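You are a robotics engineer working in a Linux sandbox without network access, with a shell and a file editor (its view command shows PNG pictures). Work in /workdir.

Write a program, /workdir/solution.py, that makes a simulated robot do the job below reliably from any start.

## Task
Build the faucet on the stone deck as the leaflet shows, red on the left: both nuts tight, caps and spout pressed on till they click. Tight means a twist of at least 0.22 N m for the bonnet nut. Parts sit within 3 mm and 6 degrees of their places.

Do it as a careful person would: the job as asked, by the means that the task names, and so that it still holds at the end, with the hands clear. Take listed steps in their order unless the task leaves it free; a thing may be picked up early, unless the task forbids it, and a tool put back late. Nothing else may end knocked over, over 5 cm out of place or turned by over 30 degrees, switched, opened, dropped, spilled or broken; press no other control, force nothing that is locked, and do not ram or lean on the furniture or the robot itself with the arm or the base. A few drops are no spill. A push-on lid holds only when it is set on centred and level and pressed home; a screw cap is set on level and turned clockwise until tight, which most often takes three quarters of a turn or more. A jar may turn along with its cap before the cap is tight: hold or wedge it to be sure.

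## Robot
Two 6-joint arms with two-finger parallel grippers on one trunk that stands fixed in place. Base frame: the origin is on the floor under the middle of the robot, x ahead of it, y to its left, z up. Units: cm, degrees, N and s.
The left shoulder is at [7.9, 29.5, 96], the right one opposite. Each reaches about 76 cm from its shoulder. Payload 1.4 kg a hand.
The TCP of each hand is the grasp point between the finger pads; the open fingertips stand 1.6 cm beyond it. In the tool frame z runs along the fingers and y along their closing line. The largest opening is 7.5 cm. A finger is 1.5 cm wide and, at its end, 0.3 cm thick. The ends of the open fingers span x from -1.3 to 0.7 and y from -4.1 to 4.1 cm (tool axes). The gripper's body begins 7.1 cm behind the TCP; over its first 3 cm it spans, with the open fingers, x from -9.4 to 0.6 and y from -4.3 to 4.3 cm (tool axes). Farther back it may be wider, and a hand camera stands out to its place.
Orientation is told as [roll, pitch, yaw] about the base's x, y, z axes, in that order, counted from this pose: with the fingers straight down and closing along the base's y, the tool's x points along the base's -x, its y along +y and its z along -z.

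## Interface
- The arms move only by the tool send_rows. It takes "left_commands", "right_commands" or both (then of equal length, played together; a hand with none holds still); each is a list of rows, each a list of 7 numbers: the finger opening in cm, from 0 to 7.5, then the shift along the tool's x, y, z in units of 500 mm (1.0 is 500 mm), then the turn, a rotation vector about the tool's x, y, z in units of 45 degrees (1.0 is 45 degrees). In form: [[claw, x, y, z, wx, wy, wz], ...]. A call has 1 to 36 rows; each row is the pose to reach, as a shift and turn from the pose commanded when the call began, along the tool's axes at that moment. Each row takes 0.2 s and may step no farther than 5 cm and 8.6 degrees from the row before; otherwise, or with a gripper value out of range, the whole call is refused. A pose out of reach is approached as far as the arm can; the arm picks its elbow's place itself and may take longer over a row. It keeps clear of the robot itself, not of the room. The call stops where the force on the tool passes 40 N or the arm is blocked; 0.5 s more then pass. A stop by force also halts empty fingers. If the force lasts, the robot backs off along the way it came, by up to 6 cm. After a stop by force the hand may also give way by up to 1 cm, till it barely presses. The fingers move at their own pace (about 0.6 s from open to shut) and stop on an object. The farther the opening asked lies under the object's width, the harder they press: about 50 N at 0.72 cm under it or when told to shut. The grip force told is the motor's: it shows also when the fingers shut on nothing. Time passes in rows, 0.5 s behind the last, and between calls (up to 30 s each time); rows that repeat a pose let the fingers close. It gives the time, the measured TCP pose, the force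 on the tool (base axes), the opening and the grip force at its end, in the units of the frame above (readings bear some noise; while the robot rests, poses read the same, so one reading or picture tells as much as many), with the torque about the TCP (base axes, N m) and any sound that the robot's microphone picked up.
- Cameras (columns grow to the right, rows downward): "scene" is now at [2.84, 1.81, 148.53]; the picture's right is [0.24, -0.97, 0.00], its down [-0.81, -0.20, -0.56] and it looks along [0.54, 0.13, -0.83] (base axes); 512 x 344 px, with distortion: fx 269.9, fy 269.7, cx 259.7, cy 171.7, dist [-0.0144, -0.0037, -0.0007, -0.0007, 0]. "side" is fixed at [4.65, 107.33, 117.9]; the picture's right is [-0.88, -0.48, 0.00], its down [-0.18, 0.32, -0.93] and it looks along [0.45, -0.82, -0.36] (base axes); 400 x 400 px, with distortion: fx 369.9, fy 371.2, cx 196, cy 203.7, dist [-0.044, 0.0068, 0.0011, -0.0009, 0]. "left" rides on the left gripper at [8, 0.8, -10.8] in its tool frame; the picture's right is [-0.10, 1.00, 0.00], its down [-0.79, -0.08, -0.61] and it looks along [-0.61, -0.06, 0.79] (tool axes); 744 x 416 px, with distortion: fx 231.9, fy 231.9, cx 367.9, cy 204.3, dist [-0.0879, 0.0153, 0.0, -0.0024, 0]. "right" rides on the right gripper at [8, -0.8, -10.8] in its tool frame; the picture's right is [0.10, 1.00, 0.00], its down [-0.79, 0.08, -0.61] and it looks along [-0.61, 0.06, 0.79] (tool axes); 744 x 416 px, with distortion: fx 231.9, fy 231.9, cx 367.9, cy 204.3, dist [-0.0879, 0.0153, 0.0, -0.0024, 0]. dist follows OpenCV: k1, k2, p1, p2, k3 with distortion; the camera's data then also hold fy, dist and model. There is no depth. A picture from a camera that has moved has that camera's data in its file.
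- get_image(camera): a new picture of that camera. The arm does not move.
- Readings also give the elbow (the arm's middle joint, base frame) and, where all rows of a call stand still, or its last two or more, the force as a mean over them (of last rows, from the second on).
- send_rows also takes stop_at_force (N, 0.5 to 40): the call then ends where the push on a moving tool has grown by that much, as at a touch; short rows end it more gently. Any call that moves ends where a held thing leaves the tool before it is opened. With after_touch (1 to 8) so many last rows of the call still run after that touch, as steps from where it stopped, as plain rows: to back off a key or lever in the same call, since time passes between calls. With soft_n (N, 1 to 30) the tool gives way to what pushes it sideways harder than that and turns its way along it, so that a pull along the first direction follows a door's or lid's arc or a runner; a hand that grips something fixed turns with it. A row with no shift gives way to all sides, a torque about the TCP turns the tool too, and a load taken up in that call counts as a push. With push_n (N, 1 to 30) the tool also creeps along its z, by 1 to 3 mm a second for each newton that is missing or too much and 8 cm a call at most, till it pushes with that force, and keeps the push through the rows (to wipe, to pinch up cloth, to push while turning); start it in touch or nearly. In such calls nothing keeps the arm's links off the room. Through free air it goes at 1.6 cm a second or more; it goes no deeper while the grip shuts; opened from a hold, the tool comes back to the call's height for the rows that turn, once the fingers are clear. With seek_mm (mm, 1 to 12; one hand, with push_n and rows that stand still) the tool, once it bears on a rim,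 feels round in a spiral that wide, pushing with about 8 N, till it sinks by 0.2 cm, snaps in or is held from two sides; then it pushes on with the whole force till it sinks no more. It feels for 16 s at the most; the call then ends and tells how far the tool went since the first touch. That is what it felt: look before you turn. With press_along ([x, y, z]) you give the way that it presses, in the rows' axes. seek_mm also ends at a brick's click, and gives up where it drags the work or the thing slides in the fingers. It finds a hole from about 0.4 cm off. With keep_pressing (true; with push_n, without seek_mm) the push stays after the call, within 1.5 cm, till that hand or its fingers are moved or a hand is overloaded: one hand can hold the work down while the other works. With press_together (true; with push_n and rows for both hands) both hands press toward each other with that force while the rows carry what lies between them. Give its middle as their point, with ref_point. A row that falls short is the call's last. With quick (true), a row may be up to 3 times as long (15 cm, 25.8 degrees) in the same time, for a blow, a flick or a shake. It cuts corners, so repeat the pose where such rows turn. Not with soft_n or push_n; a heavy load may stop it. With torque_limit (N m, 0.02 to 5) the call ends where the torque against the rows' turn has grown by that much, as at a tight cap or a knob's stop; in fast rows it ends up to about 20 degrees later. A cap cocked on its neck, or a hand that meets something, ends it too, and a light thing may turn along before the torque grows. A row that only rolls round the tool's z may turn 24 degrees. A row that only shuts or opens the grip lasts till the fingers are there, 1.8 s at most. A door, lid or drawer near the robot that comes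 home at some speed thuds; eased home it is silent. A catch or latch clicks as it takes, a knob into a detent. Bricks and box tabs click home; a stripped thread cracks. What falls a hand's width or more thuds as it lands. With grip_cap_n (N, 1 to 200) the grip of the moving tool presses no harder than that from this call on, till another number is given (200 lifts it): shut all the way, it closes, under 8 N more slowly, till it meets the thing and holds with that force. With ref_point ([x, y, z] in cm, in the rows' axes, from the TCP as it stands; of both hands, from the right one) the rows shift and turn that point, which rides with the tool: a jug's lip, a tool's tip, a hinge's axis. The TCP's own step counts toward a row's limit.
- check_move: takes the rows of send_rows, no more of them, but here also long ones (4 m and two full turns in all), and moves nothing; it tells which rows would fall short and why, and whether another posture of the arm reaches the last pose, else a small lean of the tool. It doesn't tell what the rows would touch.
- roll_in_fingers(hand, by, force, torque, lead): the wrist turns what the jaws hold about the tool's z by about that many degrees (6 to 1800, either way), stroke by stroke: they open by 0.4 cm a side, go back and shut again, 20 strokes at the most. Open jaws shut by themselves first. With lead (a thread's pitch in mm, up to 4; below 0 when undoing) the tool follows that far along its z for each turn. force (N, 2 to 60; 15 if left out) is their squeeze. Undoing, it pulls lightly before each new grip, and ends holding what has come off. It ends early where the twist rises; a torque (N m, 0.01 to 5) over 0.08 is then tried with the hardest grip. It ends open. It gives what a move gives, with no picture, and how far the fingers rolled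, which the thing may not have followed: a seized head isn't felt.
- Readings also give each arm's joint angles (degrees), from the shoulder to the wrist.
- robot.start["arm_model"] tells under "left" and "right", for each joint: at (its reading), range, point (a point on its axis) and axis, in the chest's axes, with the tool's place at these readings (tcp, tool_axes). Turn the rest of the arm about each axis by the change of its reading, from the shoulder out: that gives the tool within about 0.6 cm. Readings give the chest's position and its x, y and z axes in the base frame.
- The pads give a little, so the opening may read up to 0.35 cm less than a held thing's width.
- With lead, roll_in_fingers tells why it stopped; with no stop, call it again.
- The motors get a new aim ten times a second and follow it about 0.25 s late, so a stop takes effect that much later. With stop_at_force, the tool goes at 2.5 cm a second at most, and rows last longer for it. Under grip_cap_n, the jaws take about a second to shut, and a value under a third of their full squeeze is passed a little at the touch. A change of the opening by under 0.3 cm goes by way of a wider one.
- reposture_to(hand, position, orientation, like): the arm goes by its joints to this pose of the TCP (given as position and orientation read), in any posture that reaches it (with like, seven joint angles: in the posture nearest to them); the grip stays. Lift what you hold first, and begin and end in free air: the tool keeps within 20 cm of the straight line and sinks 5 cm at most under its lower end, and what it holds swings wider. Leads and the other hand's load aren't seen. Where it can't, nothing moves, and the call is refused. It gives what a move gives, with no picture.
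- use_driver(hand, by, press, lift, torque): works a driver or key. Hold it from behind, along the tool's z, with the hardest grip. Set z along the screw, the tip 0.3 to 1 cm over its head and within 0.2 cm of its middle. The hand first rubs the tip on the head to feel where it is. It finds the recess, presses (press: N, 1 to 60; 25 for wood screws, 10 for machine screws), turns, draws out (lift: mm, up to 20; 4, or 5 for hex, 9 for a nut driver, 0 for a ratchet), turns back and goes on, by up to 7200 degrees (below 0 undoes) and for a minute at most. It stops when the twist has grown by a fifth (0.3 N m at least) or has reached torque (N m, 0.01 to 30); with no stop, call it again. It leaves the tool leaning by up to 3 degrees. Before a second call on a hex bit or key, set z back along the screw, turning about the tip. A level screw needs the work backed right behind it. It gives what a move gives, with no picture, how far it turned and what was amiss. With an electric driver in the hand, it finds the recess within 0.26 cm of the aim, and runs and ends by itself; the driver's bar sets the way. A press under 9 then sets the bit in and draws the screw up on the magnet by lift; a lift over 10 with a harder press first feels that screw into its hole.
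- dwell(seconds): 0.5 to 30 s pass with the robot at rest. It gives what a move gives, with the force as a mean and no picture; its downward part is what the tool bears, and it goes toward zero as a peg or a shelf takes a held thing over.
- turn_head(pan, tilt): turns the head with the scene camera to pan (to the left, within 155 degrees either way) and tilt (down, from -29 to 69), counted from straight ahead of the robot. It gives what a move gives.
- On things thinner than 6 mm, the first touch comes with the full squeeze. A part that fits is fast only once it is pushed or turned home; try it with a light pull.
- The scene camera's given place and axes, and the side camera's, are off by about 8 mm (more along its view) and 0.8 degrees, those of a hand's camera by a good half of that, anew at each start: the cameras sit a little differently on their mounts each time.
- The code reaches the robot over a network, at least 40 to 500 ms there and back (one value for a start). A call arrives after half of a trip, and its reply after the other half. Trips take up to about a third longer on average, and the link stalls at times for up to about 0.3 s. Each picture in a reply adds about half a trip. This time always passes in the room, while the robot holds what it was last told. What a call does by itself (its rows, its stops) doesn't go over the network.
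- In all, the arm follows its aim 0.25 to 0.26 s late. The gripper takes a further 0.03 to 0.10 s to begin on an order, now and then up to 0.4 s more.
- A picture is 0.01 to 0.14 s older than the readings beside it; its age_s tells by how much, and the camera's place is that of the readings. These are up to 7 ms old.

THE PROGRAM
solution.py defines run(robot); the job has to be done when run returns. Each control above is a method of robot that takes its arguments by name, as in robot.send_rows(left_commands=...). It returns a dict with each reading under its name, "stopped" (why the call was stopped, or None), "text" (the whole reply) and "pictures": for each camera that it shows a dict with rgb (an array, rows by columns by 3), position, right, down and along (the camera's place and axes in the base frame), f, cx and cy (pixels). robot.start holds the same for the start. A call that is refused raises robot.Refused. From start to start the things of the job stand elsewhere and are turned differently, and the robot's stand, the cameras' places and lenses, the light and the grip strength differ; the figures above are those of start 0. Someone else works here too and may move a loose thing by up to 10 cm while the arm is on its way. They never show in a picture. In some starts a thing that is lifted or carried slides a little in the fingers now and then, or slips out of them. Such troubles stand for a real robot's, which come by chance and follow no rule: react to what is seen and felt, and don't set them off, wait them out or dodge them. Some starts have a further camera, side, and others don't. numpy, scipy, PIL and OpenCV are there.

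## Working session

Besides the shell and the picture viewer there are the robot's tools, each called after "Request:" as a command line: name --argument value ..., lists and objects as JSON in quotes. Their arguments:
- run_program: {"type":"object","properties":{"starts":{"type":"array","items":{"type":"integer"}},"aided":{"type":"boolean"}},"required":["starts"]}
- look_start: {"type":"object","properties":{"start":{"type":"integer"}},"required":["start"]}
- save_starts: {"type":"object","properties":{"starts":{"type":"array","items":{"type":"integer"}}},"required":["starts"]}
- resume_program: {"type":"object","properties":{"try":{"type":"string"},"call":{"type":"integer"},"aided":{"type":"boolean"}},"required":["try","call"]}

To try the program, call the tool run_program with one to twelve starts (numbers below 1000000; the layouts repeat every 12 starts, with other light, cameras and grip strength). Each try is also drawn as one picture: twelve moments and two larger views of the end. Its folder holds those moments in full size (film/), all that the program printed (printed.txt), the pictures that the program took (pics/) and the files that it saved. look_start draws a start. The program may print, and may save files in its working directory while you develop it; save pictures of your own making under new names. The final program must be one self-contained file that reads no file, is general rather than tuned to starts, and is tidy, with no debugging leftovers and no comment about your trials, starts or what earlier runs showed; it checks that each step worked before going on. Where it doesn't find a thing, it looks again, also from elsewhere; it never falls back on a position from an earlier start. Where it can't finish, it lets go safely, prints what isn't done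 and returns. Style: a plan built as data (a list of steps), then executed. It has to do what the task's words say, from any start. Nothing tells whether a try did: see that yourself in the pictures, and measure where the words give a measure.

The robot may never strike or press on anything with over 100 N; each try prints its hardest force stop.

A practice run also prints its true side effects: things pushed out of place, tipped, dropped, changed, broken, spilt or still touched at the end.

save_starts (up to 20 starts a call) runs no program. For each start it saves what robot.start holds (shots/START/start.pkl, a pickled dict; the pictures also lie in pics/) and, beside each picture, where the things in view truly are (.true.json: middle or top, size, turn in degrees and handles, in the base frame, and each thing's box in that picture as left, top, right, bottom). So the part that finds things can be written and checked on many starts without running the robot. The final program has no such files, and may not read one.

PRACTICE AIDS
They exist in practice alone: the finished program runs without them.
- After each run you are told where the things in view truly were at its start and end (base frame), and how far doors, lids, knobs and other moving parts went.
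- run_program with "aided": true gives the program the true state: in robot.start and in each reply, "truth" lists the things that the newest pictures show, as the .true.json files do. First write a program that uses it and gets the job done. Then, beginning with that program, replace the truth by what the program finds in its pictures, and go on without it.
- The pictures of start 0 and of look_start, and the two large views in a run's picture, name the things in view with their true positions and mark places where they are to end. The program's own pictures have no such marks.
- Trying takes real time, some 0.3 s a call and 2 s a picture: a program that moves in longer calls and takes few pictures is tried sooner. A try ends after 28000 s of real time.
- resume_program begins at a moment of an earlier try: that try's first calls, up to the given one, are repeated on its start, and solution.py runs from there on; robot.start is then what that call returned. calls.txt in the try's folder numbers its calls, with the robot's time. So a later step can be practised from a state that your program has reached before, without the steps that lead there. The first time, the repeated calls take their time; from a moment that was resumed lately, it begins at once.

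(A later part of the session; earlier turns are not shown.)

```bash
cd /workdir; ls; ls src dev; wc -l src/*.py; cat dev/build.sh
```

```text
__pycache__
dev
pics
runs
shots
solution.py
src
src_ctx3
start0
v
dev:
a1.py
a2.py
a3.py
a4.py
a5.py
a6.py
a7.py
a8.py
a9.py
b1.py
b10.py
b11.py
b2.py
b3.py
b4.py
b5.py
b6.py
b7.py
b8.py
b9.py
base.py
build.sh
c1.py
c2.py
c3.py
c4.py
c5.py
c6.py
c7.py
c8.py
cache_0.pkl
cache_1.pkl
cache_10.pkl
cache_11.pkl
cache_2.pkl
cache_3.pkl
cache_4.pkl
cache_5.pkl
cache_6.pkl
cache_7.pkl
cache_8.pkl
cache_9.pkl
cal.py
d1.py
d2.py
d3.py
data.py
deckfits.pkl
e1.py
e2.py
e3.py
e4.py
e5.py
e6.py
e7.py
e8.py
e9.py
f1.py
fit.py
lib.py
lockB
p1.py
vis.py
x1.py
x2.py
x3.py
x4.py
x5.py
x6.py
xrig.py

src:
10_geometry.py
20_shapes.py
30_things.py
40_vision.py
50_kinematics.py
60_belief.py
70_arm.py
80_scene.py
85_planning.py
  116 src/10_geometry.py
  157 src/20_shapes.py
  103 src/30_things.py
  207 src/40_vision.py
  124 src/50_kinematics.py
   77 src/60_belief.py
  113 src/70_arm.py
  222 src/80_scene.py
  202 src/85_planning.py
 1321 total
#!/bin/bash
# usage: dev/build.sh extra.py ...   -> solution.py
cd /workdir && cat src/*.py "$@" > solution.py && python3 -m py_compile solution.py && wc -l solution.py
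```

```bash
cd /workdir; cat src/00*.py src/10_geometry.py src/20_shapes.py src/30_things.py
```

```text
import itertools
import math
from dataclasses import dataclass
from functools import cached_property, lru_cache

import cv2
import numpy as np
from scipy.spatial import ConvexHull
from scipy.spatial.transform import Rotation

cv2.setNumThreads(1)

# ----------------------------------------------------------------------------------------------
# Geometry. Lengths are in cm, angles in degrees, poses are 4 x 4 matrices.
# ----------------------------------------------------------------------------------------------

X, Y, Z = np.eye(3)


def dot(a, b):
    return np.einsum("...i,...i", a, b)


def cross(a, b):
    return a[..., [1, 2, 0]] * b[..., [2, 0, 1]] - a[..., [2, 0, 1]] * b[..., [1, 2, 0]]


def norm(v):
    return np.sqrt(dot(v, v))


def unit(v):
    v = np.asarray(v, float)
    return v / np.maximum(norm(v), 1e-9)[..., None]


def wrap(angle, period=360.0):
    return (angle + period / 2) % period - period / 2


def angle_between(a, b):
    return math.degrees(math.atan2(norm(cross(a, b)), a @ b))


def heading(v):
    return math.degrees(math.atan2(v[1], v[0]))


def turn(vector):
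    return cv2.Rodrigues(np.radians(np.array(vector, float)))[0]


def turn_of(R):
    return Rotation.from_matrix(R).as_rotvec(degrees=True)


def turn_onto(a, b):
    """The smallest rotation that takes direction a to direction b."""
    return turn(unit(cross(a, b)) * angle_between(a, b))


def frame(p=(0, 0, 0), R=np.eye(3)):
    T = np.eye(4)
    T[:3, :3], T[:3, 3] = R, p
    return T


def upright(p, yaw=0.0):
    return frame(p, turn(Z * yaw))


def inverse(T):
    return frame(-T[:3, :3].T @ T[:3, 3], T[:3, :3].T)


def apply(T, points):
    return np.asarray(points, float) @ T[:3, :3].T + T[:3, 3]


def shifted(T, shift):
    return frame(T[:3, 3] + shift, T[:3, :3])


def swung(T, R, pivot):
    return frame(pivot + R @ (T[:3, 3] - pivot), R @ T[:3, :3])


def nudged(T, step, pivot):
    """T turned by step[3:] about the pivot and shifted by step[:3]."""
    return shifted(swung(T, turn(step[3:]), pivot), step[:3])


def step_between(A, B, pivot):
    """The step that nudges A into B."""
    D = B @ inverse(A)
    return np.r_[apply(D, pivot) - pivot, turn_of(D[:3, :3])]


def line(A, B, gap=2.5):
    """Poses along the straight way from A to B, without A."""
    step = step_between(A, B, A[:3, 3])
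    count = math.ceil(max(norm(step[:3]) / gap, norm(step[3:]) / 8) + 1e-6)
    return [nudged(A, step * k / count, A[:3, 3]) for k in range(1, count + 1)]


def step_jacobian(arms):
    """How points at these offsets from the pivot move with a step: n x 3 x 6."""
    spin = np.radians(cross(np.eye(3), arms[:, None])).transpose(0, 2, 1)
    return np.concatenate([np.broadcast_to(np.eye(3), spin.shape), spin], axis=2)


def spread(shift, tilt, R=np.eye(3)):
    """Covariance of a step from its standard deviations along the axes R."""
    cov = np.zeros((6, 6))
    cov[:3, :3], cov[3:, 3:] = R * np.square(shift) @ R.T, R * np.square(tilt) @ R.T
    return cov


# ----------------------------------------------------------------------------------------------
# Shapes: cones and convex blocks, for finding things in pictures and for keeping clear of them.
# ----------------------------------------------------------------------------------------------

BARE, DARK, RED, BLUE, BRASS, WHITE, SKY, STEEL = range(-1, 7)


def dealt(counts):
    """For items that are to get so many points each: each point's item, and its share of the way along it."""
    counts = counts.astype(int)
    item = np.repeat(np.arange(len(counts)), counts)
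    return item, ((np.arange(len(item)) - (np.cumsum(counts) - counts)[item] + 0.5) / counts[item])[:, None]


class Shape:
    """cones: rows of foot, axis, length, radius at the foot, slope, paint, whether the foot's and the head's
    rims show as edges, bore. blocks: the planes of each. lines: the ends of the blocks' edges that show.
    marks: rows of a point and the paint there."""

    def __init__(self, cones=(), blocks=(), lines=(), marks=()):
        self.cones, self.blocks = np.reshape(cones, (-1, 13)), list(blocks)
        self.lines, self.marks = np.reshape(lines, (-1, 2, 3)), np.reshape(marks, (-1, 4))
        self.foot, self.axis = self.cones[:, :3], self.cones[:, 3:6]
        self.length, self.radius, self.slope, self.paint, self.foot_rim, self.head_rim, self.bore = self.cones[:, 6:].T

    def __add__(self, other):
        return joined([self, other])

    def moved(self, T):
        cones = np.hstack([apply(T, self.foot), self.axis @ T[:3, :3].T, self.cones[:, 6:]])
        back = inverse(T) if self.blocks else None
        marks = np.hstack([apply(T, self.marks[:, :3]), self.marks[:, 3:]])
        return Shape(cones, [planes @ back for planes in self.blocks], apply(T, self.lines), marks)

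    @cached_property
    def planes(self):
        return np.vstack(self.blocks), np.cumsum([0] + [len(planes) for planes in self.blocks[:-1]])

    def facing(self, eye):
        """For each cone the direction across its axis toward the eye, and the one across both."""
        side = unit(cross(self.axis, eye - self.foot + (1e-5, 2e-5, 3e-5)))
        return cross(side, self.axis), side

    def edges(self, eye, angle):
        """Points on the rims, outlines and lines, about that angle (radians) apart, and the edges' directions."""
        front, side = self.facing(eye)
        gap = angle * norm(eye - self.foot)
        head, head_radius = self.foot + self.length[:, None] * self.axis, self.radius + self.slope * self.length
        radii = np.array([self.radius * self.foot_rim, head_radius * self.head_rim, self.bore])
        rim, share = dealt(((radii > 0) * 2 * np.maximum(3, np.round(np.pi * radii / gap))).ravel())
        cone, cos, sin = rim % max(len(gap), 1), np.cos(2 * np.pi * share), np.sin(2 * np.pi * share)
        points = [np.vstack([self.foot, head, head])[rim] + radii.ravel()[rim, None] * (cos * front[cone] + sin * side[cone])]
        directions = [cos * side[cone] - sin * front[cone]]

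        c = (self.radius + self.slope * dot(eye - self.foot, self.axis)) / np.maximum(dot(eye - self.foot, front), 1e-6)
        cone, share = dealt((abs(c) < 0.98) * np.round(self.length / gap))
        for sign in (-1, 1):
            radial = c[cone, None] * front[cone] + sign * np.sqrt(1 - c[cone, None] ** 2) * side[cone]
            directions.append(self.axis[cone] + self.slope[cone, None] * radial)
            points.append(self.foot[cone] + self.radius[cone, None] * radial + share * self.length[cone, None] * directions[-1])

        along = self.lines[:, 1] - self.lines[:, 0]
        line, share = dealt(np.maximum(1, np.round(norm(along) / norm(eye - self.lines.mean(1)) / angle / 3)))
        return np.vstack(points + [self.lines[line, 0] + share * along[line]]), unit(np.vstack(directions + [along[line]]))

    def patches(self, eye):
        """Points on the painted surfaces that face the eye and in the bores that it looks into, and their paints."""
        front, side = self.facing(eye)
        share = np.repeat([0.3, 0.7, 1.0, 1.0], [3, 3, 6, 6])
        phi = np.concatenate([[-0.6, 0.0, 0.6] * 2, np.arange(12) * np.pi / 3])[:, None]
        height = np.outer(self.length, share)
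        radius = self.radius[:, None] + self.slope[:, None] * height
        radius[:, 6:12], radius[:, 12:] = (radius[:, 6:12] + self.bore[:, None]) / 2, 0.4 * self.bore[:, None]
        points = (self.foot[:, None] + height[..., None] * self.axis[:, None]
                  + radius[..., None] * (np.cos(phi) * front[:, None] + np.sin(phi) * side[:, None]))
        looked_into = (self.bore > 0) & (dot(unit(eye - points[:, -1]), self.axis) > 0.2)
        paints = np.repeat(np.array([self.paint, np.where(looked_into, DARK, BARE)]).T, [12, 6], axis=1)
        return np.vstack([points[paints != BARE], self.marks[:, :3]]), np.append(paints[paints != BARE], self.marks[:, 3])

    @cached_property
    def skin(self):
        """Points all over the cones."""
        front, side = self.facing(np.array([97.0, 61.0, 13.0]))
        phi, height = np.arange(8)[:, None, None, None] * np.pi / 4, np.outer(np.linspace(0, 1, 4), self.length)[..., None]
        radius = self.radius[:, None] + self.slope[:, None] * height
        return (self.foot + height * self.axis + radius * (np.cos(phi) * front + np.sin(phi) * side)).reshape(-1, 3)

    def distance(self, points):
        """Roughly how far each point lies outside the shape."""
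        h = points @ self.axis.T - dot(self.foot, self.axis)
        r2 = dot(points, points)[..., None] - 2 * points @ self.foot.T + dot(self.foot, self.foot) - h * h
        across = np.sqrt(np.maximum(r2, 0)) - self.radius - self.slope * np.clip(h, 0, self.length)
        along = np.maximum(-h, h - self.length)
        gap = np.where((across > 0) & (along > 0), np.hypot(across, along), np.maximum(across, along)).min(-1, initial=99.0)
        if self.blocks:
            planes, starts = self.planes
            gap = np.minimum(gap, np.maximum.reduceat(points @ planes[:, :3].T + planes[:, 3], starts, axis=-1).min(-1))
        return gap

    def hides(self, points, eye, skin=0.015):
        """Which of the points the shape hides from the eye."""
        ray, hidden = eye - points, np.zeros(len(points), bool)
        if len(self.cones):
            h, dh = points @ self.axis.T - dot(self.foot, self.axis), ray @ self.axis.T + 1e-9
            enters, leaves = (skin - h) / dh, (self.length - skin - h) / dh
            t0, t1 = np.maximum(np.minimum(enters, leaves), 0), np.minimum(np.maximum(enters, leaves), 1)
            r, dr = self.radius - skin + self.slope * h, self.slope * dh
            a = dot(ray, ray)[:, None] - dh * dh - dr * dr
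            b = dot(points, ray)[:, None] - ray @ self.foot.T - h * dh - r * dr
            c = dot(points, points)[:, None] - 2 * points @ self.foot.T + dot(self.foot, self.foot) - h * h - r * r
            t = np.array([t0, t1, np.minimum(np.maximum(-b / np.maximum(a, 1e-9), t0), t1)])
            hidden = ((((a * t + 2 * b) * t + c).min(0) < 0) & (t0 < t1)).any(1)
        if self.blocks and len(points):
            planes, starts = self.planes
            rate = ray @ planes[:, :3].T + 1e-9
            t = -(points @ planes[:, :3].T + planes[:, 3] + skin) / rate
            enters = np.maximum.reduceat(np.where(rate < 0, np.maximum(t, 0), 0), starts, axis=1)
            hidden |= (enters < np.minimum.reduceat(np.where(rate > 0, np.minimum(t, 1), 1), starts, axis=1)).any(1)
        return hidden


def joined(shapes):
    return Shape(np.vstack([shape.cones for shape in shapes]), [planes for shape in shapes for planes in shape.blocks],
                 np.vstack([shape.lines for shape in shapes]), np.vstack([shape.marks for shape in shapes]))


def cone(a, b, ra, rb, paint=BARE, rims="", bore=0.0):
    """A cut cone from a to b. rims names the circles that show as edges: f for the foot's, h for the head's."""
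    along = np.subtract(b, a)
    return Shape([*a, *unit(along), norm(along), ra, (rb - ra) / norm(along), paint, "f" in rims, "h" in rims, bore])


def lathe(*rows):
    """A turned part from rows of (from z, to z, radius there, radius here, paint, rims, bore)."""
    return joined([cone(Z * z0, Z * z1, *rest) for z0, z1, *rest in rows])


def tube(path, radius):
    return joined([cone(a, b, radius, radius) for a, b in zip(path, path[1:])])


def block(corners, lines=()):
    """The convex hull of the corners. lines are the pairs of them that show as edges."""
    corners = np.array(corners, float)
    return Shape(blocks=[np.unique(ConvexHull(corners).equations.round(5), axis=0)], lines=[corners[list(pair)] for pair in lines])


def box(lo, hi, shown=False):
    lines = [(i, i | bit) for i in range(8) for bit in (1, 2, 4) if shown and not i & bit]
    return block(list(itertools.product(*zip(lo, hi))), lines)


def painted(half, height, paint):
    """Marks all over a level rectangle."""
    return Shape(marks=[(*half * share, height, paint) for share in itertools.product((-0.8, -0.3, 0.3, 0.8), repeat=2)])


# ----------------------------------------------------------------------------------------------
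# The things of the job. Each stands on its own origin with its axis along z.
# The deck's x runs to its back, its y to its left as seen from the front.
# ----------------------------------------------------------------------------------------------

BENCH_Z = 74.0
SLAB_TOP = 6.6
POSTS = {"hot": (-1.0, 10.2), "cold": (-1.0, -10.2), "shank": (-1.0, 0.0), "guide": (3.8, 0.0)}
TRAY_HALF, TRAY_FLOOR, TRAY_RIM = np.array([16.0, 11.85]), 0.4, 1.0


def on_post(post, height):
    return frame((*POSTS[post], SLAB_TOP + height))


def deck():
    valve = lathe((0, 2.1, 1.4, 1.4, BRASS, "fh", 1.0))
    return (box((-6.45, -15.95, SLAB_TOP - 1.9), (6.45, 15.95, SLAB_TOP - 0.05), shown=True)
            + painted(np.array([6.45, 15.95]), SLAB_TOP, WHITE)
            + box((-6, 11.5, 0), (6, 15.5, 4.6)) + box((-6, -15.5, 0), (6, -11.5, 4.6))
            + valve.moved(on_post("hot", 0)) + valve.moved(on_post("cold", 0))
            + lathe((0, 5.55, 0.8, 0.8, BRASS, "f"), (5.55, 5.8, 0.8, 0.55, BARE, "h")).moved(on_post("shank", 0))
            + lathe((0, 3.1, 0.83, 0.83, BARE, "fh")).moved(on_post("guide", 0)))


def tray():
    """Only its rim: the floor counts as a part of the bench."""
    rims = []
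    for yaw, (ahead, aside) in zip((0, 90, 180, 270), [TRAY_HALF, TRAY_HALF[::-1]] * 2):
        corners = list(itertools.product((ahead - 0.35, ahead), (0.5 - aside, aside - 0.5), (0, TRAY_RIM)))
        rims.append(block(apply(upright((0, 0, 0), yaw), corners), [(4, 6), (5, 7)]))
    return joined(rims) + painted(TRAY_HALF, TRAY_FLOOR, SKY)


def cartridge(colour):
    return lathe((0, 0.45, 0.98, 0.98, BARE, "f"), (0.45, 2.14, 0.98, 0.98, BARE, "f"), (2.14, 2.38, 1.31, 1.31, BARE, "fh"),
                 (2.38, 4.8, 0.8, 0.8, colour, "fh"), (4.8, 7.72, 0.43, 0.43, BRASS, "h"))


def index_cap(colour):
    return lathe((0, 0.85, 1.095, 1.095, BARE, "f"), (0.85, 1.2, 1.095, 1.095, BARE, "f"), (1.2, 1.46, 1.095, 0.89, colour, "h"))


def cross_handle():
    arm = lathe((1.0, 2.9, 0.49, 0.49, BARE, ""), (2.9, 3.23, 0.68, 0.68, BARE, "f"), (3.23, 3.36, 0.68, 0.57, BARE, "h"))
    arm = arm.moved(frame(Z * 1.35, turn(Y * 90))) + Shape(marks=[(x, 0, 2.18 if x < 1 else 1.85, WHITE) for x in (0.8, 1.8, 2.5)])
    return lathe((0, 2.17, 1.16, 1.16, STEEL, "fh", 0.44)) + joined([arm.moved(upright(0, yaw)) for yaw in (0, 90, 180, 270)])


SPOUT_ARC = 4.17
AT_OUTLET = frame((-2 * SPOUT_ARC, 0, 0))


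def spout():
    arc = [(SPOUT_ARC * (math.cos(a) - 1), 0, 8.77 + SPOUT_ARC * math.sin(a)) for a in np.linspace(0, np.pi, 11)]
    return (lathe((0, 3.9, 1.41, 1.41, BARE, "fh")) + tube([(0, 0, 3.9)] + arc, 1.06)
            + lathe((7.3, 8.9, 1.12, 1.12, BARE, "fh")).moved(AT_OUTLET))


@dataclass(frozen=True, eq=False)
class Kind:
    name: str
    shape: Shape
    height: float
    radius: float
    plain: float  # how well its shape matches a clear picture of it
    holds: tuple = ()  # for each: how high over its foot the fingertips go, and its width there
    period: float = 0.0  # the turn that leaves it looking the same, or 0 if it is round
    stand: Shape = Shape()  # what it rests on or in till it is first taken
    raised: float = 0.0  # how high that stand holds it
    stands: bool = True  # whether it can be put down on the bench
    squeeze: float = 200.0  # the hardest grip that it takes, in N

    @property
    def large(self):
        return self.radius > 5


DECK = Kind("deck", deck(), 12.4, 6.5, 0.75, period=360)
TRAY = Kind("tray", tray(), TRAY_RIM, 11.0, 0.7, period=180)
RING = Kind("empty holder", lathe((0, 1.0, 1.6, 1.6, DARK, "fh", 1.09)), 1.0, 1.6, 0.8)
RED_CARTRIDGE = Kind("red cartridge", cartridge(RED), 7.72, 1.3, 0.58, ((2.8, 1.6),))
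BLUE_CARTRIDGE = Kind("blue cartridge", cartridge(BLUE), 7.72, 1.3, 0.58, ((2.8, 1.6),))
NUT = Kind("bonnet nut", lathe((0, 1.78, 1.845, 1.845, BRASS, "fh", 0.89)), 1.78, 1.85, 0.8, ((0.45, 3.65),))
TALL_BASE = Kind("tall base", lathe((0, 1.15, 2.72, 2.37, BARE, "f"), (1.15, 3.28, 2.37, 2.37, BARE, "h"),
                                    (3.28, 4.68, 2.37, 1.36, STEEL, "h", 0.89)), 4.68, 2.72, 0.8, ((1.35, 4.74),))
HANDLE = Kind("cross handle", cross_handle(), 2.17, 2.4, 0.5, ((0.45, 6.72),), period=90)
RED_CAP = Kind("red index cap", index_cap(RED), 1.46, 1.1, 0.75, ((0.35, 2.19),))
BLUE_CAP = Kind("blue index cap", index_cap(BLUE), 1.46, 1.1, 0.75, ((0.35, 2.19),))
GASKET = Kind("gasket", lathe((0, 0.5, 2.75, 2.75, DARK, "fh", 0.835)), 0.5, 2.75, 0.8, ((-0.45, 5.45),),
              stand=lathe((-0.9, 0, 2.0, 2.0, BARE, "")), raised=0.9, squeeze=12.0)
LOW_BASE = Kind("low base", lathe((0, 1.2, 2.69, 2.69, BARE, "fh"), (1.2, 2.1, 2.69, 1.79, STEEL, "h", 0.83)),
                2.1, 2.69, 0.8, ((0.3, 5.3),))
ROD = Kind("lift rod", lathe((0, 9.4, 0.3, 0.3, BARE, "h")), 9.4, 1.16, 0.8, ((6.5, 0.6), (4.5, 0.6)),
           stand=lathe((0, 2.5, 1.16, 1.16, DARK, "fh")), stands=False)
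ROD_CAP = Kind("white rod cap", lathe((0, 1.04, 0.78, 0.78, BARE, "f"), (1.04, 1.98, 0.87, 0.87, WHITE, "f"),
                                      (1.98, 2.2, 0.87, 0.55, WHITE, "h")), 2.2, 0.87, 0.68, ((0.6, 1.7),))
SPOUT = Kind("spout", spout(), 14.0, 1.41, 0.8, ((4.2, 2.12),), period=360,
             stand=lathe((0, 7.3, 1.0, 1.0, DARK, "f")).moved(AT_OUTLET), stands=False)
PARTS = (RED_CARTRIDGE, BLUE_CARTRIDGE, NUT, NUT, TALL_BASE, TALL_BASE, HANDLE, HANDLE, RED_CAP, BLUE_CAP,
         GASKET, LOW_BASE, ROD, ROD_CAP, SPOUT)cat: 'src/00*.py': No such file or directory
```

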